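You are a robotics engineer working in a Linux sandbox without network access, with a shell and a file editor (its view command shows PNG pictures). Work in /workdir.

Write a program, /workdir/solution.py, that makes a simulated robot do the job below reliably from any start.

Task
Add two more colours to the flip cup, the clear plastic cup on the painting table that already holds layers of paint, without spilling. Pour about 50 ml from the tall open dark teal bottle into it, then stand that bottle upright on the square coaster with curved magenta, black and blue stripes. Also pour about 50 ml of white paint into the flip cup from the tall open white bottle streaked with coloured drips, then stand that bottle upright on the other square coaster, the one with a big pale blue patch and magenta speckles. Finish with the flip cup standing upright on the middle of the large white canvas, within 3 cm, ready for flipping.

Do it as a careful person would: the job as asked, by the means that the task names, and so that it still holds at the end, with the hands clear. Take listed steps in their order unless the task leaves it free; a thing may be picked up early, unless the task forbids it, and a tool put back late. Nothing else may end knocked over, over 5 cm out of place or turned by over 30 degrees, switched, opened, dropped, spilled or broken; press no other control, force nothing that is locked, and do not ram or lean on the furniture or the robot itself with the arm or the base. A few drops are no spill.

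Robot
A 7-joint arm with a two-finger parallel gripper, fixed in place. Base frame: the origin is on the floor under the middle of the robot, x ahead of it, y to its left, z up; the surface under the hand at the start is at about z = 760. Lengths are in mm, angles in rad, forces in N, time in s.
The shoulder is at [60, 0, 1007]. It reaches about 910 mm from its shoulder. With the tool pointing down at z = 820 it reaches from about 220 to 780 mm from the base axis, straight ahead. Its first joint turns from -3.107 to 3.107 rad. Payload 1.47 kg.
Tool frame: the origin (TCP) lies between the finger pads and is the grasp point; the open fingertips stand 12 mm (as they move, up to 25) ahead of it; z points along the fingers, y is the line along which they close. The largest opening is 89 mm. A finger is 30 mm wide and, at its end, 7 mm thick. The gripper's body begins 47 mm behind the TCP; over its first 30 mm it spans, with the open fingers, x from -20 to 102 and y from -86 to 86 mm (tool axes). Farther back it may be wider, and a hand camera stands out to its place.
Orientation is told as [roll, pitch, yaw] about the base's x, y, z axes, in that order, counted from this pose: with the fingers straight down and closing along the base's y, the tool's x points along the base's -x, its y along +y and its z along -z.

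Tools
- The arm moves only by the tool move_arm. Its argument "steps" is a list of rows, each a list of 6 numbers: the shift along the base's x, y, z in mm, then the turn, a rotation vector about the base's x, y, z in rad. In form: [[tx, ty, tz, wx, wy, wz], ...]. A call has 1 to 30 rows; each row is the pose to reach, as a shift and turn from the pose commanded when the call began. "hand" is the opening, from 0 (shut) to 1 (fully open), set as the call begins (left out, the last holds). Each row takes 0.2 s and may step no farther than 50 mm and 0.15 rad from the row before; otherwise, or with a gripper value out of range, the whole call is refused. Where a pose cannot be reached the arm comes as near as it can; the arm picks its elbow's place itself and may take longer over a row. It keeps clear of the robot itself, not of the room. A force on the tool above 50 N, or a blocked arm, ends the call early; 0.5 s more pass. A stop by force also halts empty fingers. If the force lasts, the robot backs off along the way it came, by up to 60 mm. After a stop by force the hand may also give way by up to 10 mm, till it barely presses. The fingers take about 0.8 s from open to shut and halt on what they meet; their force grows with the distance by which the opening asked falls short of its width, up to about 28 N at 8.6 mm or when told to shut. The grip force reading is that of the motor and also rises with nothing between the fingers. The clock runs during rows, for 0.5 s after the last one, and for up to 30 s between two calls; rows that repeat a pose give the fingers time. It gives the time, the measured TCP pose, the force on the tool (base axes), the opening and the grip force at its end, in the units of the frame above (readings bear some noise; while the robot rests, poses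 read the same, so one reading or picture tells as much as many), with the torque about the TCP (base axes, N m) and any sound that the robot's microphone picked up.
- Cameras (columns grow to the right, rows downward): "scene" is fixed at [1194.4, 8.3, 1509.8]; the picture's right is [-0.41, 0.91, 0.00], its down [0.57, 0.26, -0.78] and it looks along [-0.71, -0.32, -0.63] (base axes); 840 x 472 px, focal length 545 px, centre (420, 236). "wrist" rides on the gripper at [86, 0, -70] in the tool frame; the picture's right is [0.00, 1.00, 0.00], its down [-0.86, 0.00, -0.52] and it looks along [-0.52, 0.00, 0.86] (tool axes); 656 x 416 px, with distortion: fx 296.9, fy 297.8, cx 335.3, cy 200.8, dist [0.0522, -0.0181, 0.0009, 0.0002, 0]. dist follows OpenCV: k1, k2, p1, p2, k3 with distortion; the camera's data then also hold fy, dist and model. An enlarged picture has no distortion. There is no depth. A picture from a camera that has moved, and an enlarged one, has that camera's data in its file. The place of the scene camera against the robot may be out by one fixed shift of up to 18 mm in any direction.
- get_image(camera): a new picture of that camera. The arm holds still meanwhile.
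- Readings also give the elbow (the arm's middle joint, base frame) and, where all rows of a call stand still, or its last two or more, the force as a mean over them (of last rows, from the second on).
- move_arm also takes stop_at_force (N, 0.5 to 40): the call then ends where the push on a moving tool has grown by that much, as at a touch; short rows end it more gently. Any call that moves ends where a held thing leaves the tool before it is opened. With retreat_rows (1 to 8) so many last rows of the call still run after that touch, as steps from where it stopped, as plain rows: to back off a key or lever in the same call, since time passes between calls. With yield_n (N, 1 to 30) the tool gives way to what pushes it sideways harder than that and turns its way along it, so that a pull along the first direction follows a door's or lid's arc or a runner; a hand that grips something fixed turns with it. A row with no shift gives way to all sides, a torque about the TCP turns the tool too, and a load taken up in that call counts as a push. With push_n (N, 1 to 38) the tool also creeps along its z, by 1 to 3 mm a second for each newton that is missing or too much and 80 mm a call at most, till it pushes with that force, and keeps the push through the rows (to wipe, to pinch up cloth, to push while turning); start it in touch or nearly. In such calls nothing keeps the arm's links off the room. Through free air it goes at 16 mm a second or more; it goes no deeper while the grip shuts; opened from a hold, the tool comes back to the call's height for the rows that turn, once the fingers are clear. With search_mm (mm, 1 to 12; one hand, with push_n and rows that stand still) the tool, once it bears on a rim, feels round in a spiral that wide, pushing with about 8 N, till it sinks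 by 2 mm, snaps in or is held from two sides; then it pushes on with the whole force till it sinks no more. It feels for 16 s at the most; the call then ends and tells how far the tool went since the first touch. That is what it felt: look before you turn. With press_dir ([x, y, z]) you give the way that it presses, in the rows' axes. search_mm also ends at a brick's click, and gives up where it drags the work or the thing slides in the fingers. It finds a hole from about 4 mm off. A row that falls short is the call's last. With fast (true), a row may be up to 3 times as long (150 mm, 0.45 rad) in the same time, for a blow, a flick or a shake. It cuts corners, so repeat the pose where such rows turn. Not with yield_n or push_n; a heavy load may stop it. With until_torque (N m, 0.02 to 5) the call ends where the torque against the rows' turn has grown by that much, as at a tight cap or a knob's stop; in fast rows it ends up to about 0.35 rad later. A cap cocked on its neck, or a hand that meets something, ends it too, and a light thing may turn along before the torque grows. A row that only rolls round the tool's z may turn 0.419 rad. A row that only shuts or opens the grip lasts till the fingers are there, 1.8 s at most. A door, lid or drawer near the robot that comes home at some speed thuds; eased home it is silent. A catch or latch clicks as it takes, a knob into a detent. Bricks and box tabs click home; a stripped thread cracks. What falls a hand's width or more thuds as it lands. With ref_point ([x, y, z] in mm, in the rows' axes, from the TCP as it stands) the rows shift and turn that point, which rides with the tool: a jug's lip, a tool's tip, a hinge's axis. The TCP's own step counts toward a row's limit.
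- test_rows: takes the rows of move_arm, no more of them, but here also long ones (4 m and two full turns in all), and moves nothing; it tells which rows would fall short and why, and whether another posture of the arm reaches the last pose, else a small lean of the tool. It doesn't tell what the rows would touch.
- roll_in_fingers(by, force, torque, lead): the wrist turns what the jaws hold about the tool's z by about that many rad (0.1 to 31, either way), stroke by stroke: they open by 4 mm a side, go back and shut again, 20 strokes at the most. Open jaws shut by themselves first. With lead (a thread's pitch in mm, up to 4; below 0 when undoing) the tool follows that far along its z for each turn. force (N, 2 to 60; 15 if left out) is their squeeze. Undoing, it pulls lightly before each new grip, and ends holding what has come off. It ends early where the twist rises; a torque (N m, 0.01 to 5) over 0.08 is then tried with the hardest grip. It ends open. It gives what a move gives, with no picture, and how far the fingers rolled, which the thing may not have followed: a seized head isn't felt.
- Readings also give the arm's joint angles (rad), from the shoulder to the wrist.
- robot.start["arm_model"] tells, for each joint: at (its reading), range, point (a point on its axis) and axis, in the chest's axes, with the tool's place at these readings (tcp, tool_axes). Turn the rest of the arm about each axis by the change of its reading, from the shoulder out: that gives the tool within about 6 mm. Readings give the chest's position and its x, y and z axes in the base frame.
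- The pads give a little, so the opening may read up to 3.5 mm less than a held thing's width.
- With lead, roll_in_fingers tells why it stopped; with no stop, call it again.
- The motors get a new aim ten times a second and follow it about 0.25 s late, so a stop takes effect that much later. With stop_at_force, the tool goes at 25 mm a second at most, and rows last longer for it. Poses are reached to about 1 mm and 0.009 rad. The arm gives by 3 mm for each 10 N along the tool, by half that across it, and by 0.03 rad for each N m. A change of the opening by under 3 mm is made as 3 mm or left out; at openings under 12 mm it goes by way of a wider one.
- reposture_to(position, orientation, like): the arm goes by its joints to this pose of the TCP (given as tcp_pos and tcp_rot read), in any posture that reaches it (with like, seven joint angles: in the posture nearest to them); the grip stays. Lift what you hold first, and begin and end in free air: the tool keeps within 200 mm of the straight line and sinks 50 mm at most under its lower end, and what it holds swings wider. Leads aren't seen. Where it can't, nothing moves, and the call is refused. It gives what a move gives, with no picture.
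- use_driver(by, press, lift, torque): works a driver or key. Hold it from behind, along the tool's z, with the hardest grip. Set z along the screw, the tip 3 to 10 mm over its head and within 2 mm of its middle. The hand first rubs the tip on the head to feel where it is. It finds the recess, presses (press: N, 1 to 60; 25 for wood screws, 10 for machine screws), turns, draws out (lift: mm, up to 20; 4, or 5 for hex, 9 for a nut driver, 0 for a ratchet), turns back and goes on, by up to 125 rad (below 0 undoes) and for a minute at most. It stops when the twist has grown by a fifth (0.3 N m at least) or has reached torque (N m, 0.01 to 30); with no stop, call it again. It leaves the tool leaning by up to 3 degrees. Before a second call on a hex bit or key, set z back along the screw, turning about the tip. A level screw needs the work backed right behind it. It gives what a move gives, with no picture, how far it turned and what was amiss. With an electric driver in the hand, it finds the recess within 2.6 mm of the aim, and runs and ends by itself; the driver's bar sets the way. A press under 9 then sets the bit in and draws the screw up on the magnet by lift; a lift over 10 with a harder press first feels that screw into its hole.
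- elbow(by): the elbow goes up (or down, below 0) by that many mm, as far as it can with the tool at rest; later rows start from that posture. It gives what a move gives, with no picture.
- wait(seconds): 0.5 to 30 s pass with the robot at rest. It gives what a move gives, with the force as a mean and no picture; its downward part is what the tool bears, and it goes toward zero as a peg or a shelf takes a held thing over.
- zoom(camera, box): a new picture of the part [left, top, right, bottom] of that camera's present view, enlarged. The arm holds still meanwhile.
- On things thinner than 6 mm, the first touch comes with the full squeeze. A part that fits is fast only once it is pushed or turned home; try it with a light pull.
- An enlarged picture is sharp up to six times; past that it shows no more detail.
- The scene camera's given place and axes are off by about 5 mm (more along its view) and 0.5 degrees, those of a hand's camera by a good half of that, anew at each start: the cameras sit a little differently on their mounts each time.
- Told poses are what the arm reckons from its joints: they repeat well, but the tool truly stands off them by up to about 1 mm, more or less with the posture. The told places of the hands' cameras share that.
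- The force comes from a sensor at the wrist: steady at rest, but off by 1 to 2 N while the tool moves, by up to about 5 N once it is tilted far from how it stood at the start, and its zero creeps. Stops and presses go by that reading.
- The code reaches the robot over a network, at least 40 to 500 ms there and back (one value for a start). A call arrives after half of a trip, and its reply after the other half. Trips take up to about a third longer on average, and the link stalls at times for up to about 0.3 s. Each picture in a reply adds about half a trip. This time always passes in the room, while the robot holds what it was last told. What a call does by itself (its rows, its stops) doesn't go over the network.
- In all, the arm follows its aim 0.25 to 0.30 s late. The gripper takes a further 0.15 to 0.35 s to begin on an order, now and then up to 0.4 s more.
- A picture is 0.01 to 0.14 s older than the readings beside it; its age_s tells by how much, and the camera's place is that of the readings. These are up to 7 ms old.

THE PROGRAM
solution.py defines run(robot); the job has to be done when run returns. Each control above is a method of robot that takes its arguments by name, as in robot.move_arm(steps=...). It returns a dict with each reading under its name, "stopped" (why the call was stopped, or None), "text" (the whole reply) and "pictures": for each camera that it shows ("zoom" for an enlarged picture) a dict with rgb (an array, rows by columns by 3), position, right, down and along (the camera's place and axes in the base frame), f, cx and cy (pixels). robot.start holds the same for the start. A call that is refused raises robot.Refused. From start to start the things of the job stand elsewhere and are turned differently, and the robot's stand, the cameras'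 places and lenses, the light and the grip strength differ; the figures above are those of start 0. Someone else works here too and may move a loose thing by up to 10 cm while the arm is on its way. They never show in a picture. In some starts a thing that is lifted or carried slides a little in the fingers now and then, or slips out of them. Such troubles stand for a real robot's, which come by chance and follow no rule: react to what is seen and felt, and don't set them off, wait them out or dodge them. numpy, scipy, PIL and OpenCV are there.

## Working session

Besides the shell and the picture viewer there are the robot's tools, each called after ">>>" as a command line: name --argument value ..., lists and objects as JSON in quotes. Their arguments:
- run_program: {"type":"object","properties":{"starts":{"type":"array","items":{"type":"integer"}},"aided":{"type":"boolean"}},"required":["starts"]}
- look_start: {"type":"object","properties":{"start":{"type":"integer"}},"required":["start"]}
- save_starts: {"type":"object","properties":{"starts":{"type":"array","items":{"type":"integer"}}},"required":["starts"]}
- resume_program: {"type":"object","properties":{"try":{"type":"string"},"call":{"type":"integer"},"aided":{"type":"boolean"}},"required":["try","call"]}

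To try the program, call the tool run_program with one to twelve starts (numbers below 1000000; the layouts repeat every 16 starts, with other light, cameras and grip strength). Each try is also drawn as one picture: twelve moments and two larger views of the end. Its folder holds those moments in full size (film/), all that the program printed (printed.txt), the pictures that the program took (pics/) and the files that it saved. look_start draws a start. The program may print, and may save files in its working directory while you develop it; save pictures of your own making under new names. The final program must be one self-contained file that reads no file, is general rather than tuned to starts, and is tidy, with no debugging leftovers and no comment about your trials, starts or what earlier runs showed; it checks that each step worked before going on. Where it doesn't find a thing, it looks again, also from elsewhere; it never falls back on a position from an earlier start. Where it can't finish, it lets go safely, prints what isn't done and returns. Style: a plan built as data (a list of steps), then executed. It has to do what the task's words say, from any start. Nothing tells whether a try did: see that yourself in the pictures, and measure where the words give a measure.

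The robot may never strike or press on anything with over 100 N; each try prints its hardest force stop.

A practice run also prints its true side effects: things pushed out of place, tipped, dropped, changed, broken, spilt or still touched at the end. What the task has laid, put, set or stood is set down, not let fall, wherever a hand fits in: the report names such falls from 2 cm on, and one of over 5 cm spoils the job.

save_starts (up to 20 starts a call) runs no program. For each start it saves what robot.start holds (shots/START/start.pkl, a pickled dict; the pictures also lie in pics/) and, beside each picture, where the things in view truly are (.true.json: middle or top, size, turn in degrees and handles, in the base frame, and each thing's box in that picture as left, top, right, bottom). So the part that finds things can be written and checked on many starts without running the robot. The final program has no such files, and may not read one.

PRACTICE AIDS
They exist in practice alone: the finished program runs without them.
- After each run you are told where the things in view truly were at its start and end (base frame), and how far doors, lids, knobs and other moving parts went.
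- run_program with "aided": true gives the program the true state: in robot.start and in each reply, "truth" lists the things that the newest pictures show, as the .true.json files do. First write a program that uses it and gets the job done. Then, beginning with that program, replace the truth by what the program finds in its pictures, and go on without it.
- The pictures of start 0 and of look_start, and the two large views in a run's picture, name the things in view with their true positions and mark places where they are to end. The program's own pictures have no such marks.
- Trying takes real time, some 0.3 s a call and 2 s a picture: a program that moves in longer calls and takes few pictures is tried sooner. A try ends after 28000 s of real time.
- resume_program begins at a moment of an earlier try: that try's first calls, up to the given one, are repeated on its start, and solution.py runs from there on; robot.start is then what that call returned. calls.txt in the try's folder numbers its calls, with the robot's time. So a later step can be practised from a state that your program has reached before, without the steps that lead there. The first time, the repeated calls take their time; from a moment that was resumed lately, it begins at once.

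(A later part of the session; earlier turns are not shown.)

```bash
cd /workdir; cat src/p3_drive.py; cat src/dbg.py; cat t27.py; cat t26.py; cat t25.py; cat data.py
```

```text
# ---------------------------------------------------------------- moving the robot

class Driver:
    """Sends motions to the robot and keeps its newest readings."""

    OPEN = 89.0

    def __init__(self, robot):
        self.robot, self.reading = robot, robot.start
        self.aim = self.tool()

    def tool(self):
        return np.array(self.reading["tcp_pos"]), Rotation.from_euler("xyz", self.reading["tcp_rot"]).as_matrix() @ TOOL_DOWN

    @property
    def q(self):
        return np.array(self.reading["joint angles"])

    @property
    def width(self):
        return self.reading["gripper_width"]

    @property
    def clock(self):
        return self.reading["clock"]

    def send(self, positions, axes, **options):
        """One call through the given tool poses; tells why it stopped, if it did."""
        rows = np.column_stack([positions - self.aim[0], turn_vector(axes @ self.aim[1].T)])
        self.reading = self.robot.move_arm(steps=rows.tolist(), **options)
        astray = np.linalg.norm(self.tool()[0] - positions[-1]) > 6
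        stopped = self.reading["stopped"] or ("fell short" if astray else None)
        self.aim = self.tool() if stopped else (positions[-1], axes[-1])
        return stopped

    def glide(self, positions, axes, step=28.0, swing=0.08, **options):
        """Moves smoothly from the present aim through a chain of tool poses."""
        positions = np.vstack([self.aim[0], positions])
        turns = Rotation.from_matrix(np.concatenate([self.aim[1][None], axes]))
        spans = np.maximum(np.linalg.norm(np.diff(positions, axis=0), axis=1) / step,
                           (turns[1:] * turns[:-1].inv()).magnitude() / swing)
        marks = np.append(0, np.cumsum(spans + 1e-6))
        calls = int(marks[-1] / 26) + 1
        for part in range(calls):
            rows = int(marks[-1] / calls) + 4
            pace = np.minimum(1, np.minimum(np.arange(1, rows + 1), np.arange(rows, 0, -1)) / 3)
            at = np.minimum(marks[-1], (part + np.cumsum(pace) / pace.sum()) * marks[-1] / calls)
            path = np.column_stack([np.interp(at, marks, column) for column in positions.T])
            stopped = self.send(path, Slerp(marks, turns)(at).as_matrix(), **options)
            if stopped:
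                return stopped
        return None

    def go(self, positions, axes, **pace):
        stopped = self.glide(positions, axes, **pace)
        if stopped:
            raise Trouble(f"the arm did not get there: {stopped}")

    def shift(self, by):
        self.go((self.aim[0] + by)[None], self.aim[1][None])

    def hand(self, width, rows=7):
        self.send(np.tile(self.aim[0], (rows, 1)), np.tile(self.aim[1], (rows, 1, 1)), hand=width / self.OPEN)

    def reposture(self, position, axes, like):
        """Goes to a tool pose by the joints; tells whether the arm found a way."""
        angles = Rotation.from_matrix(axes @ TOOL_DOWN).as_euler("xyz")
        try:
            self.reading = self.robot.reposture_to(position=position.tolist(), orientation=angles.tolist(),
                                                   like=like.tolist())
        except self.robot.Refused:
            return False
        self.aim = self.tool() if self.reading["stopped"] else (position, axes)
        if self.reading["stopped"]:
            raise Trouble(f"the arm did not get there: {self.reading['stopped']}")
        return True

    def weigh(self, seconds):
        """The mean downward force on the tool."""
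        self.reading = self.robot.wait(seconds=seconds)
        return -self.reading["mean force"][2]


class Eyes:
    """Takes pictures and takes the errors of the cameras' mounts out of them."""

    ENLARGE = 2.4

    def __init__(self, robot, tool):
        self.robot, self.errors, self.past_fingers = robot, {}, None
        self.whole_scene = View.of(robot.start["pictures"]["scene"])
        self.mount = View.of(robot.start["pictures"]["wrist"]).within(*tool)

    def raw(self):
        return View.of(self.robot.get_image(camera="wrist")["pictures"]["wrist"])

    def calibrate(self, views):
        """Learns the mounts' errors and where the fingers show from raw views of the table; gives the views put right."""
        brightest = blur(np.percentile([view.image.mean(2) for view in views], 90, axis=0).astype(np.float32), 1.5)
        self.past_fingers = (~grow(brightest < 0.5 * np.median(brightest), 4)).astype(np.float32)
        masks = [self.past_fingers] * len(views[::2]) + [Sight(self.whole_scene).open_to]
        sheet = Sheet.around(self.whole_scene.hit(UP, TABLE), 750, 2.5)
        self.errors["wrist"], self.errors["scene"] = mount_errors(views[::2] + [self.whole_scene], masks, sheet)
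        return [view.corrected(self.errors["wrist"]) for view in views]

    def wrist(self):
        return self.raw().corrected(self.errors["wrist"])

    def in_hand(self, view):
        """A wrist view told in the tool's frame."""
        return replace(self.mount.corrected(self.errors["wrist"]), image=view.image)

    def close_up(self, camera, whole, point):
        size = np.array(whole.image.shape[1::-1])
        half = size / (2 * self.ENLARGE)
        middle = np.clip(whole.project(point), half, size - half)
        reply = self.robot.zoom(camera=camera, box=np.round([middle - half, middle + half]).ravel().tolist())
        return View.of(reply["pictures"]["zoom"]).corrected(self.errors[camera])

    def scene(self, point):
        return self.close_up("scene", self.whole_scene, point)
import json, time, pickle, traceback
NAMES={TEAL:'teal paint bottle',WHITE:'white paint bottle',CUP:'flip cup',STRIPED:'magenta and black coaster',SPECKLED:'pale blue and magenta coaster',CANVAS:'large canvas face'}
np.set_printoptions(precision=2,suppress=True,linewidth=200)
class G: clock=0; pic=0; T={}; job=None; weights=[]
def log(*a):
    with open('log.txt','a') as f: print('%6.1f p%03d'%(G.clock,G.pic),*a,file=f)
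def true(n):
    t=G.T.get(NAMES.get(n)); return None if t is None else np.array(t.get('centre',t.get('top')),float)
def err(n,p):
    t=true(n); return '' if t is None or p is None else 'err %s'%(np.array(p[:2])-t[:2]).round(1)
class Spy:
    def __init__(s,r): s.r=r; s.start=r.start; s.Refused=r.Refused; s.see(r.start)
    def see(s,x):
        G.clock=x.get('clock',G.clock)
        for t in x.get('truth',[]):
            n=t['name']; k='centre' if 'centre' in t else 'top'; held=G.job and G.job.load and NAMES[G.job.load.grip.name]==n
            if n in G.T and n in NAMES.values() and not held and np.linalg.norm(np.subtract(t[k],G.T[n][k]))>3: log('TRUTH MOVED',n,G.T[n][k],t[k],t.get('tilt'))
            G.T[n]=t
    def __getattr__(s,n):
        def f(**k):
            try: x=getattr(s.r,n)(**k)
            except s.Refused as e: log('REFUSED',n,str(e)[:150]); raise
            if n in('get_image','zoom'): G.pic+=1
            s.see(x)
            if x.get('stopped'): log('stopped',x['stopped'][:70],x['tcp_pos'],x['wrist_force'],x['gripper_width'])
            if x.get('sound') or x.get('sounds'): log('SOUND',x.get('sound'),x.get('sounds'))
            return x
        return f
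def wrap(owner,name,after):
    f=owner[name] if isinstance(owner,dict) else getattr(owner,name)
    def g(*a,**k):
        t=time.process_time(); r=f(*a,**k); G.dt=time.process_time()-t; after(r,*a,**k); return r
    owner.__setitem__(name,g) if isinstance(owner,dict) else setattr(owner,name,g)
def _fa(r,name,sights,layout,margin):
    log('find',name[:5],'scene' if margin>0.15 else 'wrist','%.2f'%r[0],'shift',None if r[1] is None else (r[1]-layout.places[name])[:2].round(1),err(name,r[1]))
wrap(globals(),'find_again',_fa)
wrap(Job,'__init__',lambda r,j,*a: setattr(G,'job',j))
def _learn(r,j,s):
    log('survey',len(s.sights),'missing',r,'errors',j.eyes.errors['wrist'],j.eyes.errors['scene'],'%.0fs'%G.dt)
    if not r:
        log(*[f'{n[:6]} {err(n,p)}' for n,p in {**j.layout.places,**{n:s.pose for n,s in j.stands.items()}}.items()])
        pickle.dump((j.eyes.errors,j.eyes.past_fingers,j.layout.clutter.corner[:2],j.layout.clutter.heights,j.layout.places,{n:vars(s) for n,s in j.stands.items()}),open('state.pkl','wb'))
wrap(Job,'learn',_learn)
wrap(Job,'make_room',lambda r,j,*a: log('make room',[str(s) for s in r],CLEARING in j.stands and j.stands[CLEARING].pose[:2]-j.layout.places[CUP][:2]))
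wrap(Planner,'plan',lambda r,p,acts,q,pose,g,L: log('plan',[a for a,_ in acts],g.name[:5],'cost %.1f e%d %.0fs'%(r['cost'],p.effort,G.dt),r.get('pour','')))
wrap(Job,'travel',lambda r,j,q: np.abs(j.driver.q-q).max()>0.1 and log('travel off',q,j.driver.q))
wrap(Planner,'confirms',lambda r,*a: r or log('not confirmed'))
G.found=[]
wrap(Stand,'search',lambda r,s,*a: G.found.append('%.2f %s'%(r[0],(r[1]-s.pose)[[0,1,3]])))
wrap(Job,'follow',lambda r,j,g,s: log('follow',g[:6],r.round(0),err(g,r),'%.0fs'%G.dt,*G.found[-2:]))
wrap(Hold,'measure',lambda r,h,v: log('hold',h.shift,'w',G.job.driver.width))
wrap(Job,'close',lambda r,j,n: log('closed',j.driver.width,j.driver.reading['grasp_force'],j.driver.reading['wrist_force']))
wrap(Vessel,'brim_tilt',lambda r,v,w: log('picked weight %.2f brim %.3f'%(w,r)))
wrap(Job,'lower',lambda r,j: log('lowered',j.pose()))
def _look(r,p):
    log('LEVEL',p.name[:5],'%.1f'%r,'score %.2f'%G.level[0],'cup',p.job.layout.places[CUP])
wrap(globals(),'paint_level',lambda r,*a: setattr(G,'level',r))
wrap(Pouring,'look',_look)
wrap(Pouring,'dose',lambda r,p,t,s: log('DOSE',p.name[:5],'tilt %.3f for %.1f brim %.3f'%(t,s,p.load.brim_tilt)))
wrap(Pouring,'tally',lambda r,p,e: e and log('GAIN %.1f expected %.1f total %.1f'%(r,e,p.job.poured[p.name])))
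wrap(Job,'let_go',lambda r,j: log('let go'))
_run,_print=run,print
def print(*a,**k):
    if 'file' in k: return _print(*a,**k)
    log('##',*a)
    if not str(a[0]).startswith('done'): _print(*a)
def run(robot):
    try: _run(Spy(robot))
    except Exception: log(traceback.format_exc()); raise
    _print('poured',{k[:5]:round(v) for k,v in G.job.poured.items()},'clock',G.clock)
exec(open('t23.py').read().split("if __name__")[0])
exec('import re,sys\n'+open('t24.py').read().split("def seqs")[1].split("if __name__")[0].join(['def seqs','']))
CASES=[('015_start66',-1),('015_start66',-2),('015_start70',2),('015_start70',1),('015_start67',1),('015_start65',1),('015_start71',1),('015_start71',0),('014_start57',2)]
def go(H_,show=True):
    ims=[]
    for d,i in CASES:
        d='runs/'+d; name,k0,ks,low=seqs(d)[i]; g=Grip.usual(name); H=H_(g,inhand(d,k0)); out=[]
        for k,r in ks:
            v=inhand(d,k); g2=H.measure(v); out.append('%.0f/%.0f/%.2f'%tuple(H.shift))
        print(d[-2:],name[:5],*out)
        im=np.ascontiguousarray((255*(v.image/255)**.8).astype(np.uint8)); draw(v,g2,(255,0,0),im); cv2.putText(im,d[-2:]+' '+out[-1],(5,20),0,.6,(255,255,0),2); ims.append(im)
    save(grid(ims,3),'pics/f4.png')
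if __name__=='__main__': go(Hold)
exec(open('t23.py').read().split("if __name__")[0])
exec('import re,sys\n'+open('t24.py').read().split("def seqs")[1].split("if __name__")[0].join(['def seqs','']))
for d in sys.argv[1:]:
    for name,k0,ks,low in seqs(d):
        g=Grip.usual(name); H=Hold(g,inhand(d,k0)); out=[]; t=time.process_time()
        for k,r in ks:
            H.measure(inhand(d,k)); out.append('%.0f/%.0f/%.2f'%tuple(H.shift))
        print(d[-2:],name[:5],*out,'| old',ks[-1][1][:16],'%.1fs'%((time.process_time()-t)/len(ks)))
import numpy as np
rng=np.random.default_rng(0)
def trial(first=9,small=16,share=0.7,short=4,gain=20,bias=0,sig=0.018,F=1400,S=2000,N=4000,lowrate=1.5,p=None):
    fin,ns=[],[]
    for i in range(N):
        pw=rng.uniform(1.5,2.4); k=F*0.06**2/0.06**pw*np.exp(rng.normal(0,.25)); St=rng.uniform(1400,2400); on=bias+rng.normal(0,sig); dt=rng.normal(0,.25)
        out=0; brim=0; e0=rng.normal(0,1.6); got=0; n=0
        while got<50-short and n<9:
            w=50-got; aim=first if n==0 else w if w<small else min(24,share*w)
            rate=max(lowrate,aim/4.6); sec=round(aim/rate/.2)*.2; ang=brim+np.sqrt(rate/F)+aim/2/S; a=ang+rng.normal(0,.004)
            for _ in range(10): out+=k*max(0,a-on-out/St)**pw*max(0,sec+dt)/10
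            new=out*(1+0*rng.normal(0,.02))+rng.normal(0,1.6)+e0; g=new-got; got=new; n+=1
            brim+=g/S+min(1,aim/gain+.0)*(np.sqrt(rate/F)-np.sqrt(max(0,g)/sec/F)) if n>1 else g/S+(np.sqrt(rate/F)-np.sqrt(max(0,g)/sec/F))
        fin.append(out); ns.append(n)
    fin=np.array(fin); print(dict(first=first,small=small,share=share,short=short,gain=gain,bias=bias,low=lowrate),'%.1f+-%.1f'%(fin.mean(),fin.std()),np.percentile(fin,[.1,1,99,99.9]).round(0),'>60: %.3f'%(fin>60).mean(),'n %.2f max %d'%(np.mean(ns),max(ns)))
trial(); trial(gain=1); trial(gain=12); trial(small=12); trial(small=20); trial(share=.6); trial(share=.6,small=12); trial(first=13); trial(lowrate=2.5); trial(short=5); trial(short=3); trial(bias=-.03); trial(bias=.04); trial(bias=.1)
import json,glob,time,pickle,os
from util import loadpic
from PIL import Image
for f in ['p0_head','p1_motion','p2_camera','p2_relief','p2_vision']:
    if os.path.exists(f'/workdir/src/{f}.py'): exec(compile(open(f'/workdir/src/{f}.py').read(),f,'exec'))
np.set_printoptions(precision=2,suppress=True,linewidth=200)
def loadrun(d):
    L=json.load(open(f'{d}/log.json')); fs=sorted(glob.glob(f'{d}/pics/*.png'))[2:]
    for l,f in zip(L,fs): l['file']=f
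    return L
def V(l): return View.of(loadpic(l['file'] if isinstance(l,dict) else l))
def save(im,f='pics/a.png'): Image.fromarray(np.clip(im,0,255).astype(np.uint8)).save(f)
def grid(ims,cols):
    ims=list(ims); ims+=[ims[0]*0]*(-len(ims)%cols); return np.vstack([np.hstack(ims[i:i+cols]) for i in range(0,len(ims),cols)])
RUNS=[f'runs/010_start{s}' for s in (0,2,3,4,5,6,7,8,9,10,12,13)]+['runs/009_start1']
def survey(d):
    L=loadrun(d); e,s,op=pickle.load(open(f'{d}/cal.pkl','rb')); vs=[V(l).corrected(e) for l in L if l['tag']=='survey']; sc=V(f'{d}/pics/000_scene.png').corrected(s)
    T={}
    for l in L:
        if l['tag']=='survey':
            for k,t in l['truth'].items(): T.setdefault(k,np.array(t.get('centre',t.get('top')),float))
    return vs+[sc],[op]*len(vs)+[np.ones(sc.rgb.shape[:2],np.float32)],T,L
NAMES={TEAL:'teal paint bottle',WHITE:'white paint bottle',CUP:'flip cup',STRIPED:'magenta and black coaster',SPECKLED:'pale blue and magenta coaster',CANVAS:'large canvas face'}
RUNS2=sorted(glob.glob('runs/011_*'))
def survey2(d):
    L=loadrun(d); e,s,op=pickle.load(open(f'{d}/cal.pkl','rb')); vs=[V(l).corrected(e) for l in L if l['tag']=='survey']; sc=V(f'{d}/pics/000_scene.png').corrected(s)
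    T=json.load(open(f'{d}/truth.json')); return vs,op,sc,T
def P(T,n): t=T[NAMES.get(n,n)]; return np.array(t.get('centre',t.get('top')),float)
def rel(d):
    cl,corner,lo,hi=pickle.load(open(f'{d}/rel.pkl','rb')); return [View(np.dstack([c[0].astype(np.float32)]*3),*c[1:],np.zeros(5)) for c in cl],Sheet(corner,lo.shape,10.),lo,hi
def plot(series,xr,yr,size=(600,300)):
    im=np.full((size[1],size[0],3),255,np.uint8); cols=[(200,0,0),(0,140,0),(0,0,220),(200,120,0),(140,0,140),(0,140,140)]
    for x in np.linspace(*xr,6): u=int((x-xr[0])/(xr[1]-xr[0])*(size[0]-1)); cv2.line(im,(u,0),(u,size[1]),(220,220,220)); cv2.putText(im,'%g'%x,(u+2,size[1]-4),0,.4,(0,0,0))
    for y in np.linspace(*yr,5): u=int((1-(y-yr[0])/(yr[1]-yr[0]))*(size[1]-1)); cv2.line(im,(0,u),(size[0],u),(220,220,220)); cv2.putText(im,'%.2g'%y,(2,u+12),0,.4,(0,0,0))
    for k,(x,y) in enumerate(series):
        p=np.column_stack([(np.array(x)-xr[0])/(xr[1]-xr[0])*size[0],(1-(np.array(y)-yr[0])/(yr[1]-yr[0]))*size[1]]); cv2.polylines(im,[np.round(np.nan_to_num(p)).astype(np.int32)],False,cols[k%6],1,cv2.LINE_AA)
    return im
def pic(d,n):
    return sorted(glob.glob(f'{d}/pics/*.png'),key=lambda f:int(os.path.basename(f).split('_')[0]))[n+1]
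def state(d): return pickle.load(open(f'{d}/state.pkl','rb'))
def holds(d):
    W=json.load(open(f'{d}/weights.json')); out=[]
    for t,s,w,tilt in W:
        if tilt>1:
            if not out or abs(out[-1][0]-tilt)>1e-3: out.append([tilt,[],[]])
            out[-1][1].append(t); out[-1][2].append(w)
    return out
def showholds(d):
    for tilt,t,w in holds(d): print('%.3f t%.1f %6.1f |'%(tilt,t[0],-w[0]/PAINT_WEIGHT),*['%.0f'%((w[0]-x)/PAINT_WEIGHT) for x in w[1:]],'  dt %.2f'%(np.diff(t).mean() if len(t)>1 else 0))
def survey3(d,n=24):
    e,op=state(d)[:2]; f=f'/tmp/sv_{os.path.basename(d)}.pkl'
    S=Survey([V(pic(d,k)).corrected(e['wrist']) for k in range(1,n+1)],op); return S
```

```bash
cd /workdir; cat src/p1_motion.py
```

```text
# ---------------------------------------------------------------- geometry

def turn(vector):
    return Rotation.from_rotvec(vector).as_matrix()


def turn_vector(matrix):
    return Rotation.from_matrix(matrix).as_rotvec()


def heading(angle):
    return np.stack([np.cos(angle), np.sin(angle), np.zeros_like(angle)], -1)


def bearing(vector):
    return np.arctan2(vector[..., 1], vector[..., 0])


def apart_by(a, b):
    """The level distance between points."""
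    return np.hypot(a[..., 0] - b[..., 0], a[..., 1] - b[..., 1])


def pitched(pitch):
    """Tool axes with the fingers along +x, lowered by the pitch, and the camera on top."""
    s, c = np.sin(pitch), np.cos(pitch)
    return np.array([[s, 0, c], [0, -1, 0], [c, 0, -s]])


def pose_axes(pose):
    """A pose is (x, y, z of a vessel's foot, bearing of the fingers, tilt about and across that bearing)."""
    flat = pose.reshape(-1, 6)
    axes = turn(flat[:, 3:4] * UP) @ turn(np.column_stack([flat[:, 4:], np.zeros(len(flat))]))
    return axes.reshape(pose.shape[:-1] + (3, 3))


def upright(foot, facing):
    """Poses of a vessel that stands on a point, one for each bearing of the fingers."""
    pose = np.zeros(np.shape(facing) + (6,))
    pose[..., :3], pose[..., 3] = foot, facing
    return pose


def raised(pose, by):
    return pose + np.multiply.outer(by, (0, 0, 1, 0, 0, 0))


def place_points(origin, axes, points):
    return origin[..., None, :] + points @ np.swapaxes(axes, -1, -2)


def legs(waypoints, counts):
    """Evenly spaced poses along the legs between waypoints, without the first waypoint."""
    parts = [a[..., None, :] + (b - a)[..., None, :] * (np.arange(1, n + 1) / n)[:, None]
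             for a, b, n in zip(waypoints, waypoints[1:], counts)]
    return np.concatenate(parts, -2)


@dataclass
class Grip:
    """The tool's place and axes in the frame of a vessel."""
    name: str
    offset: np.ndarray
    axes: np.ndarray

    @classmethod
    def usual(cls, name):
        vessel = VESSELS[name]
        return cls(name, np.array([-vessel.grip_short, 0.0, vessel.grip_height]), pitched(0.47))

    def tool(self, pose):
        axes = pose_axes(pose)
        return pose[..., :3] + axes @ self.offset, axes @ self.axes

    def pose(self, position, axes):
        """The pose of a nearly upright vessel for a pose of the tool."""
        frame = axes @ self.axes.T
        facing = bearing(frame[:, 0])
        return np.array([*(position - frame @ self.offset), facing, *turn_vector(turn(-facing * UP) @ frame)[:2]])

    def backed_off(self, pose, distance=80.0):
        """The pose moved backwards along the fingers."""
        out = np.array(pose, float)
        out[..., :3] -= distance * self.tool(pose)[1][..., 2]
        return out


class Arm:
    """Kinematics and body of the arm, for many postures at once."""

    HAND = np.array([(0, y * s, z, r) for s in (-1, 1) for y, z, r in
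                     ((44, 2, 11), (46, -20, 12), (58, -42, 12), (72, -64, 14), (20, -70, 30), (14, -110, 37))]
                    + [(x, 44 * s, 6, 9) for s in (-1, 1) for x in (-10, 10)]
                    + [(92, 0, -76, 21), (60, 0, -100, 14), (-42, 0, -96, 25), (0, 0, -150, 48)], float)

    def __init__(self, start):
        model, chest = start["arm_model"], np.array(start["chest position"])
        self.zero, self.limits = np.array(model["at"]), np.array(model["range"])
        self.points, self.tcp = np.array(model["point"]) + chest, np.array(model["tcp"]) + chest
        self.axes = np.array([np.array(a) / np.linalg.norm(a) for a in model["axis"]])
        self.tool_axes = Rotation.from_matrix(np.array(model["tool_axes"]).T).as_matrix()
        self.cross = np.array([np.cross(np.eye(3), a) for a in self.axes])
        self.shoulder = self.points[0]
        self.post = chest[:2] + (-90.0, 175.0)

    def forward(self, q):
        axes, shift = np.tile(np.eye(3), (len(q), 1, 1)), np.zeros((len(q), 3))
        points, lines = [], []
        for i, (point, k) in enumerate(zip(self.points, self.cross)):
            points.append(axes @ point + shift)
            lines.append(axes @ self.axes[i])
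            angle = (q[:, i] - self.zero[i])[:, None, None]
            axes = axes @ (np.eye(3) + np.sin(angle) * k + (1 - np.cos(angle)) * (k @ k))
            shift = points[-1] - axes @ point
        return axes @ self.tcp + shift, axes @ self.tool_axes, np.stack(points, 1), np.stack(lines, 1)

    def follow(self, q, position, axes, rounds=3):
        """The least change of the joints that reaches the tool poses, as the arm itself finds it."""
        for _ in range(rounds):
            tcp, now, points, lines = self.forward(q)
            error = np.concatenate([(position - tcp) / 1000, turn_vector(axes @ np.swapaxes(now, 1, 2))], 1)
            jacobian = np.concatenate([np.cross(lines, (tcp[:, None] - points) / 1000), lines], 2)
            step = (jacobian @ np.linalg.solve(np.swapaxes(jacobian, 1, 2) @ jacobian + 2e-5 * np.eye(6),
                                               error[..., None]))[..., 0]
            step /= np.maximum(1, np.abs(step).max(1, keepdims=True) / 0.5)
            q = np.clip(q + step, *self.limits.T)
        return q, np.abs(error).max(1) < 3e-3

    def links(self, q):
        """Balls that cover the upper arm, the forearm and the wrist: their centres and radii."""
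        _, axes, p, a = self.forward(q)
        upper, fore = p[:, 2] - p[:, 1], a[:, 4]
        balls = [(p[:, 1] + 0.3 * upper + 60 * a[:, 1], 55), (p[:, 1] + 0.55 * upper + 15 * a[:, 1], 55),
                 (p[:, 1] + 0.8 * upper, 55), (p[:, 2], 55), (p[:, 3], 55), (p[:, 3] - 80 * a[:, 3], 52),
                 (p[:, 4] - 280 * fore - 40 * a[:, 3], 55), (p[:, 4] - 225 * fore, 50), (p[:, 4] - 165 * fore, 48),
                 (p[:, 4] - 110 * fore - 35 * a[:, 5], 42), (p[:, 4] - 55 * fore - 60 * a[:, 5], 40),
                 (p[:, 4] - 60 * a[:, 5], 45), (p[:, 4] + 15 * a[:, 5], 48),
                 (p[:, 6] - 85 * axes[..., 2], 46), (p[:, 6] - 42 * axes[..., 2], 46)]
        return np.stack([b[0] for b in balls], 1), np.array([b[1] for b in balls], float)

    def stand_gap(self, points):
        """Distance from the robot's own column and post."""
        column = np.linalg.norm(points - self.shoulder, axis=-1) - 135
        below = np.linalg.norm(points[..., :2] - self.shoulder[:2], axis=-1) - 70
        column = np.where(points[..., 2] < self.shoulder[2], np.minimum(column, below), column)
        return np.minimum(column, self.post_gap(points))

    def post_gap(self, points):
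        """Distance from the post and from a wall behind it, which keeps the arm from winding round it."""
        return np.hypot(np.maximum(0, points[..., 0] - self.post[0]), points[..., 1] - self.post[1]) - 35


# ---------------------------------------------------------------- what is in the way

class Clutter:
    """Distances from everything that stands on the table, given as a map of heights."""

    CELL, LAYERS = 10.0, 42

    def __init__(self, corner, heights):
        self.corner, self.heights = np.append(corner, TABLE), heights
        levels = np.arange(self.LAYERS) * self.CELL
        taken = (heights[..., None] > 12) & (levels <= heights[..., None])
        self.distance = ndimage.distance_transform_edt(~taken, sampling=self.CELL).astype(np.float32)

    def gap(self, points):
        cells = (points.reshape(-1, 3) - self.corner) / self.CELL
        return ndimage.map_coordinates(self.distance, cells.T, order=1, mode="nearest").reshape(points.shape[:-1])


@dataclass
class Layout:
    """Where the things of the job are: a vessel's foot, or the middle of a stand's top."""
    clutter: Clutter
    places: dict = field(default_factory=dict)

    def moved(self, name, place):
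        return replace(self, places={**self.places, name: np.array(place[:3])})

    def gap(self, points, without=None):
        gap = self.clutter.gap(points)
        for name, vessel in VESSELS.items():
            if name != without:
                offset = points - self.places[name]
                out = np.hypot(offset[..., 0], offset[..., 1]) - vessel.radius(offset[..., 2])
                above = offset[..., 2] - vessel.height
                gap = np.minimum(gap, np.where(above > 0, np.hypot(np.maximum(out, 0), above), out))
        return gap


@dataclass
class Aloft:
    """Stands in for the layout on long ways: tall things may be anywhere but right beside the shoulder.

    Lower space that a known layout shows to be well clear is allowed, but counts as cramped.
    """
    shoulder: np.ndarray
    known: Layout = None

    def gap(self, points, without=None):
        gap = np.maximum(points[..., 2] - (SAFE_HEIGHT - 40), 230 - apart_by(points, self.shoulder))
        return np.maximum(gap, np.minimum(self.known.gap(points, without) - 25, 75)) if self.known else gap


def vessel_balls(vessel):
    heights = np.arange(35, vessel.height - 10, 32)
    angles = np.arange(6) * np.pi / 3
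    body = [(0, 0, h, vessel.radius(h) + 2) for h in heights]
    edges = [((r - 7) * np.cos(a), (r - 7) * np.sin(a), h, 9)
             for h, r in ((9, vessel.radius(0)), (vessel.height - 9, vessel.mouth)) for a in angles]
    return np.array(body + edges)


# ---------------------------------------------------------------- planning

@dataclass
class Options:
    """Candidate motions: the posture at their end, their cost and what was chosen on the way."""
    q: np.ndarray
    pose: np.ndarray
    cost: np.ndarray
    chosen: dict = field(default_factory=dict)

    def __len__(self):
        return len(self.cost)

    def __getitem__(self, index):
        return Options(self.q[index], self.pose[index], self.cost[index], {k: v[index] for k, v in self.chosen.items()})

    def best(self, count):
        """The cheapest ones, with few from each bearing of the hand so that they stay varied."""
        order = np.argsort(self.cost)
        order = order[np.isfinite(self.cost[order])]
        seen, keep = {}, []
        for i in order:
            key = (round(self.pose[i, 3] / 0.2), round(self.q[i, 6] / 1.0))
            seen[key] = seen.get(key, 0) + 1
            if seen[key] <= 4:
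                keep.append(i)
        if not keep:
            raise Trouble("no clear way was found")
        return self[np.array(keep[:count])]

    def choice(self):
        best = self.best(1)
        return {"cost": best.cost[0], **{key: values[0] for key, values in best.chosen.items()}}


def crowding(gap, wanted, least):
    return np.where(gap < least, np.inf, np.maximum(0, 1 - gap / wanted) ** 2)


class Planner:
    """Tries many random motions against the arm's model and the layout, and keeps the roomiest."""

    def __init__(self, arm):
        self.arm, self.aloft = arm, Aloft(arm.shoulder)
        self.rng, self.effort = np.random.default_rng(0), 0

    def hand_room(self, position, axes, layout, without=None):
        hand = place_points(position, axes, Arm.HAND[:, :3])
        room = np.minimum(layout.gap(hand, without), hand[..., 2] - TABLE)
        return (np.minimum(room, self.arm.stand_gap(hand) - 15) - Arm.HAND[:, 3]).min(-1)

    def hand_cost(self, poses, grip, layout, loaded):
        room = self.hand_room(*grip.tool(poses), layout, grip.name)
        if loaded:
            balls = vessel_balls(VESSELS[grip.name])
            body = place_points(poses[..., :3], pose_axes(poses), balls[:, :3])
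            gap = np.minimum(layout.gap(body, grip.name), self.arm.stand_gap(body) - 15) - balls[:, 3]
            room = np.minimum(room, gap.min(-1))
        return crowding(room, 45, -2)

    def arm_cost(self, q, layout):
        centres, radii = self.arm.links(q)
        room = np.minimum(layout.gap(centres), centres[..., 2] - TABLE)
        room = np.minimum(room, self.arm.post_gap(centres))
        room[:, 8:] = np.minimum(room[:, 8:], self.arm.stand_gap(centres[:, 8:]))
        travel = np.minimum(q - self.arm.limits[:, 0], self.arm.limits[:, 1] - q).min(1)
        folded = np.minimum(2.75 - q[:, 3], 2.95 - q[:, 5])
        return (2 * crowding((room - radii).min(1), 70, 6) + crowding(travel, 0.5, 0.12)
                + crowding(folded, 0.35, 0) + crowding(q[:, 3], 0.9, 0.55))

    def track(self, options, poses, grip, layout, loaded):
        """The options carried on through their rows of poses."""
        q, cost = options.q.copy(), options.cost.copy()
        for k in range(poses.shape[1]):
            live = np.flatnonzero(np.isfinite(cost))
            cost[live] += self.hand_cost(poses[live, k], grip, layout, loaded)
        for k in range(poses.shape[1]):
            live = np.flatnonzero(np.isfinite(cost))
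            if not len(live):
                break
            new, reached = self.arm.follow(q[live], *grip.tool(poses[live, k]))
            jump = np.abs(new - q[live]).max(1)
            cost[live] += np.where(reached & (jump < 0.45), 4 * jump ** 2 + self.arm_cost(new, layout), np.inf)
            q[live] = new
        return Options(q, poses[:, -1], cost, dict(options.chosen))

    def aloft_cost(self, q):
        """The cost of postures with the empty hand high over the table."""
        room = self.hand_room(*self.arm.forward(q)[:2], self.aloft)
        return self.arm_cost(q, self.aloft) + 2 * crowding(room, 80, 5)

    def postures(self, position, axes):
        """A random posture for each tool pose, and whether it is a sound one."""
        low, high = (-0.6, -0.3, -0.8, 0.9, -1.6, 0.0, -2.6), (0.6, 0.8, 0.8, 2.0, 1.6, 2.4, 2.6)
        q = self.rng.uniform(low, high, (len(position), 7))
        q[:, 0] += bearing(position - self.arm.shoulder)
        q, reached = self.arm.follow(q, position, axes, 25)
        return q, reached & (np.abs(q[:, 2]) < 1.3) & (np.abs(q[:, 4]) < 2.2) & (q[:, 1] > -0.9)

    def lookout(self, now, place, facing, pitch):
        """A roomy posture that has the hand's camera about at a place and facing about one way."""
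        strays = self.rng.normal(0, 1, (500, 3)) * self.rng.uniform(0, 1, (500, 1))
        axes = turn((facing + 0.6 * strays[:, 2:]) * UP) @ pitched(pitch)
        q, sound = self.postures(place + strays * (70, 70, 0) - axes @ CAMERA_ON_TOOL, axes)
        cost = 3 * self.aloft_cost(q) + (strays ** 2).sum(1) + 0.3 * np.linalg.norm(q - now, axis=1)
        return Options(q, upright(place, np.zeros(len(q))), np.where(sound, cost, np.inf), {"q": q}).choice()["q"]

    def transit(self, start, end):
        """Postures on a roomy way by the joints from one posture high over the table to another."""
        fewest = int(np.abs(end - start).max() / 1.2) + 1
        for pieces, worst in ((fewest, 4.0), (fewest + 1, 8.0), (fewest + 2, np.inf)):
            parts = np.linspace(0, 1, pieces + 1)[:, None, None]
            bends = self.rng.normal(0, 1, (300, 7)) * self.rng.uniform(0, 0.5, (300, 1))
            ways = start + parts * (end - start) + np.sin(np.pi * parts) * bends
            cost = self.aloft_cost(legs(ways, (6,) * pieces).reshape(-1, 7)).reshape(300, -1)
            cost = cost.mean(1) + cost.max(1) + np.linalg.norm(bends, axis=1)
            if cost.min() < worst:
                return ways[1:, cost.argmin()]
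        raise Trouble("no clear way was found over the table")

    def hubs(self, poses, grip):
        """The poses raised till the tool is high over the table, and shifted at random toward or from the robot."""
        position = grip.tool(poses)[0]
        hubs = raised(poses, HUB_HEIGHT - position[:, 2])
        hubs[:, :3] += heading(bearing(position - self.arm.shoulder)) * self.rng.uniform(-170, 90, (len(poses), 1))
        return hubs

    def rise(self, q, position, axes):
        """A place high over the table to which the empty hand can be taken as it is turned, else where it is."""
        grip, poses = Grip("", np.zeros(3), axes), upright(position, np.zeros(100))
        hubs = self.hubs(poses, grip)
        options = Options(np.tile(q, (100, 1)), poses, apart_by(hubs, poses) / 100, {"hub": hubs[:, :3]})
        options = self.track(options, legs([poses, hubs], (4,)), grip, self.aloft.known or self.aloft, False)
        options.cost += 3 * np.minimum(10, self.aloft_cost(options.q))
        return options.choice()["hub"] if np.isfinite(options.cost).any() else position

    def spread(self, options):
        options = options.best(40)
        return options[self.rng.integers(len(options), size=self.effort)]

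    def pick(self, grip, layout):
        """Postures over a vessel from which the open hand can be brought down and slid around it."""
        pose = upright(layout.places[grip.name], self.rng.uniform(-np.pi, np.pi, self.effort))
        before = grip.backed_off(pose)
        above = raised(before, SAFE_HEIGHT - grip.tool(before)[0][:, 2])
        route = [self.hubs(above, grip), above, before, pose]
        q, sound = self.postures(*grip.tool(route[0]))
        options = Options(q, route[0], np.where(sound, self.aloft_cost(q), np.inf), {"q": q, "pick": np.stack(route, 1)})
        return self.track(options, legs(route, (4, 5, 4)), grip, layout, False)

    def confirms(self, q, route, grip, layout):
        """Whether the empty hand can take a route from the posture that the arm really has."""
        options = Options(q[None], route[:1], np.zeros(1))
        return np.isfinite(self.track(options, legs(route, (4, 5, 4))[None], grip, layout, False).cost[0])

    def carry(self, options, key, goal, grip, layout):
        """Routes up to a random height, by a random point between, and down to the goal."""
        count, start = len(options), options.pose
        lift = TABLE + self.rng.choice((45.0, 150.0, 275.0), count, p=(0.4, 0.35, 0.25))
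        top, over = (raised(pose, np.maximum(0, lift - pose[:, 2])) for pose in (start, goal))
        via = top + (over - top) * self.rng.uniform(0.25, 0.75, (count, 1))
        via[:, :2] += self.rng.normal(0, 1, (count, 2)) * self.rng.choice((10, 50, 110), (count, 1))
        via[:, 2] = np.maximum(top[:, 2], over[:, 2])
        via[:, 3] = top[:, 3] + (over[:, 3] - top[:, 3]) * self.rng.uniform(0.1, 0.9, count)
        route = [start, top, via, over, goal]
        options = self.track(options, legs(route, (4, 13, 13, 4)), grip, layout, True)
        options.cost += np.linalg.norm(np.diff(np.stack(route)[..., :3], axis=0), axis=2).sum(0) / 250
        options.chosen[key] = np.stack(route, 1)
        return options

    @staticmethod
    def style_cost(style):
        """A bottle is best tipped low, and across the fingers, where its weight cannot swing it in them."""
        return (style[:, 3] - 45) / 65 + 30 * np.cos(style[:, 1]) ** 2

    def pour_styles(self, cup, grip, layout, count):
        """Random styles of pouring into a cup, each tried from a usual posture."""
        outward = bearing(cup - self.arm.shoulder)
        style = np.column_stack([outward + self.rng.uniform(-2.2, 2.2, count),
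                                 self.rng.choice((-1, 1), count) * self.rng.uniform(1.25, 1.75, count),
                                 self.rng.choice((LOOK_LIFT, 275.0), count), self.rng.choice((45.0, 110.0), count)])
        poses = pouring_poses(VESSELS[grip.name], cup, style[:, None], np.linspace(0, LAST_TILT, 13))
        q = (outward, 0.3, 0, 1.4, 0, 0.6, 0) + (style[:, :1] - outward) * (0, 0, 0, 0, -0.3, 0, 0.8)
        q, reached = self.arm.follow(q, *grip.tool(poses[:, 0]), 15)
        options = Options(q, poses[:, 0], np.where(reached, self.style_cost(style), np.inf), {"pour": style})
        return self.track(options, poses, grip, layout, True)

    def cramping(self, cup, bottles, layout):
        """How cramped it is at worst to pour into a cup there from bottles that are then put in given places."""
        layout, worst = layout.moved(CUP, cup), 0.0
        for name, place in bottles.items():
            worst = max(worst, np.sort(self.pour_styles(cup, Grip.usual(name), layout, 700).cost)[4])
            layout = layout.moved(name, place)
        return worst

    def pour(self, options, cup, grip, layout):
        """Ways to bring the held bottle over the cup and tip it all the way."""
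        options, count = self.spread(options), self.effort
        style = self.rng.choice(self.pour_styles(cup, grip, layout, count).best(150).chosen["pour"], count)
        laps = (options.pose[:, 3] - bearing(cup - self.arm.shoulder)) / (2 * np.pi) + self.rng.normal(0, 0.1, count)
        style[:, 0] += 2 * np.pi * np.round(laps)
        poses = pouring_poses(VESSELS[grip.name], cup, style[:, None], np.linspace(0, LAST_TILT, 13))
        options.chosen["pour"] = style
        options = self.carry(options, "to cup", poses[:, 0], grip, layout)
        options.cost = self.track(options, poses[:, 1:], grip, layout, True).cost + self.style_cost(style)
        return options

    def stand(self, options, spot, grip, layout):
        """Ways to carry the held vessel to a spot, set it down and draw the hand back and up."""
        options, count = self.spread(options), self.effort
        facing = bearing(spot - self.arm.shoulder) + self.rng.normal(0, 1, count) * self.rng.choice((0.4, 1.5), count)
        facing = options.pose[:, 3] + (facing - options.pose[:, 3] + np.pi) % (2 * np.pi) - np.pi
        down = upright(spot, facing)
        goal = raised(down, HOVER)
        options = self.carry(options, "to stand", goal, grip, layout)
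        after = grip.backed_off(down)
        above = raised(after, SAFE_HEIGHT - grip.tool(after)[0][:, 2])
        above[:, :3] -= 30 * heading(facing)
        options.chosen["leave"] = np.stack([down, after, above], 1)
        return self.track(options, legs([goal, down, after, above], (1, 3, 5)), grip, layout.moved(grip.name, spot), False)

    def plan(self, actions, q, pose, grip, layout):
        """The best way through a chain of actions on one vessel, each given with the place that it leads to."""
        ways = []
        for self.effort, good_enough in ((1500, 11), (4000, 20), (10000, np.inf)):
            with contextlib.suppress(Trouble):
                options = Options(q[None], pose[None], np.zeros(1))
                for action, place in actions:
                    options = self.pick(grip, layout) if action == "pick" else getattr(self, action)(options, place, grip, layout)
                ways = sorted(ways + [options.choice()], key=lambda way: way["cost"])
            if ways and ways[0]["cost"] < good_enough:
                return ways[0]
        raise Trouble(f"no clear way was found for the {grip.name}")


def pouring_poses(vessel, cup, style, tilt):
    """The bottle's pose at a tilt: its lip over the cup, its body clear of the rim and the table.

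    The style is the bearing of the fingers, the way of the pour from that bearing,
    and how high the bottle's foot is kept at first and at last.
    """
    facing, way, first, last, tilt = np.broadcast_arrays(*np.moveaxis(style, -1, 0), tilt)
    short, clearance = 14.0, 18.0
    heights = np.linspace(vessel.height - 110, vessel.height, 23)
    radii = vessel.radius(heights) + 12 * (np.abs(heights - vessel.grip_height) < 25)
    s, c = np.sin(tilt)[..., None], np.cos(tilt)[..., None]
    ahead = (heights - vessel.height) * s + (radii - vessel.mouth) * c - short
    rise = (heights - vessel.height) * c - (radii - vessel.mouth) * s
    outside = np.maximum(0, -ahead - VESSELS[CUP].mouth)
    over_rim = np.sqrt(np.maximum(0, clearance ** 2 - outside ** 2)) - 3 * np.maximum(0, outside - clearance) - rise
    stage = np.clip(tilt / LOOK_TILT - 1, -1, 1)
    lift = LOOK_LIFT + np.abs(stage) * (np.where(stage < 0, first, last) - LOOK_LIFT)
    over_table = lift + vessel.height * np.cos(tilt) + (vessel.radius(0) - vessel.mouth) * np.sin(tilt)
    pose = upright(cup - short * heading(facing + way), facing)
    pose[..., 2] = np.maximum(cup[2] + VESSELS[CUP].height + over_rim.max(-1), TABLE + over_table)
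    pose[..., 4], pose[..., 5] = -tilt * np.sin(way), tilt * np.cos(way)
    lip = vessel.mouth * heading(way) + vessel.height * UP
    pose[..., :3] -= (pose_axes(pose) @ lip[..., None])[..., 0]
    return pose
```

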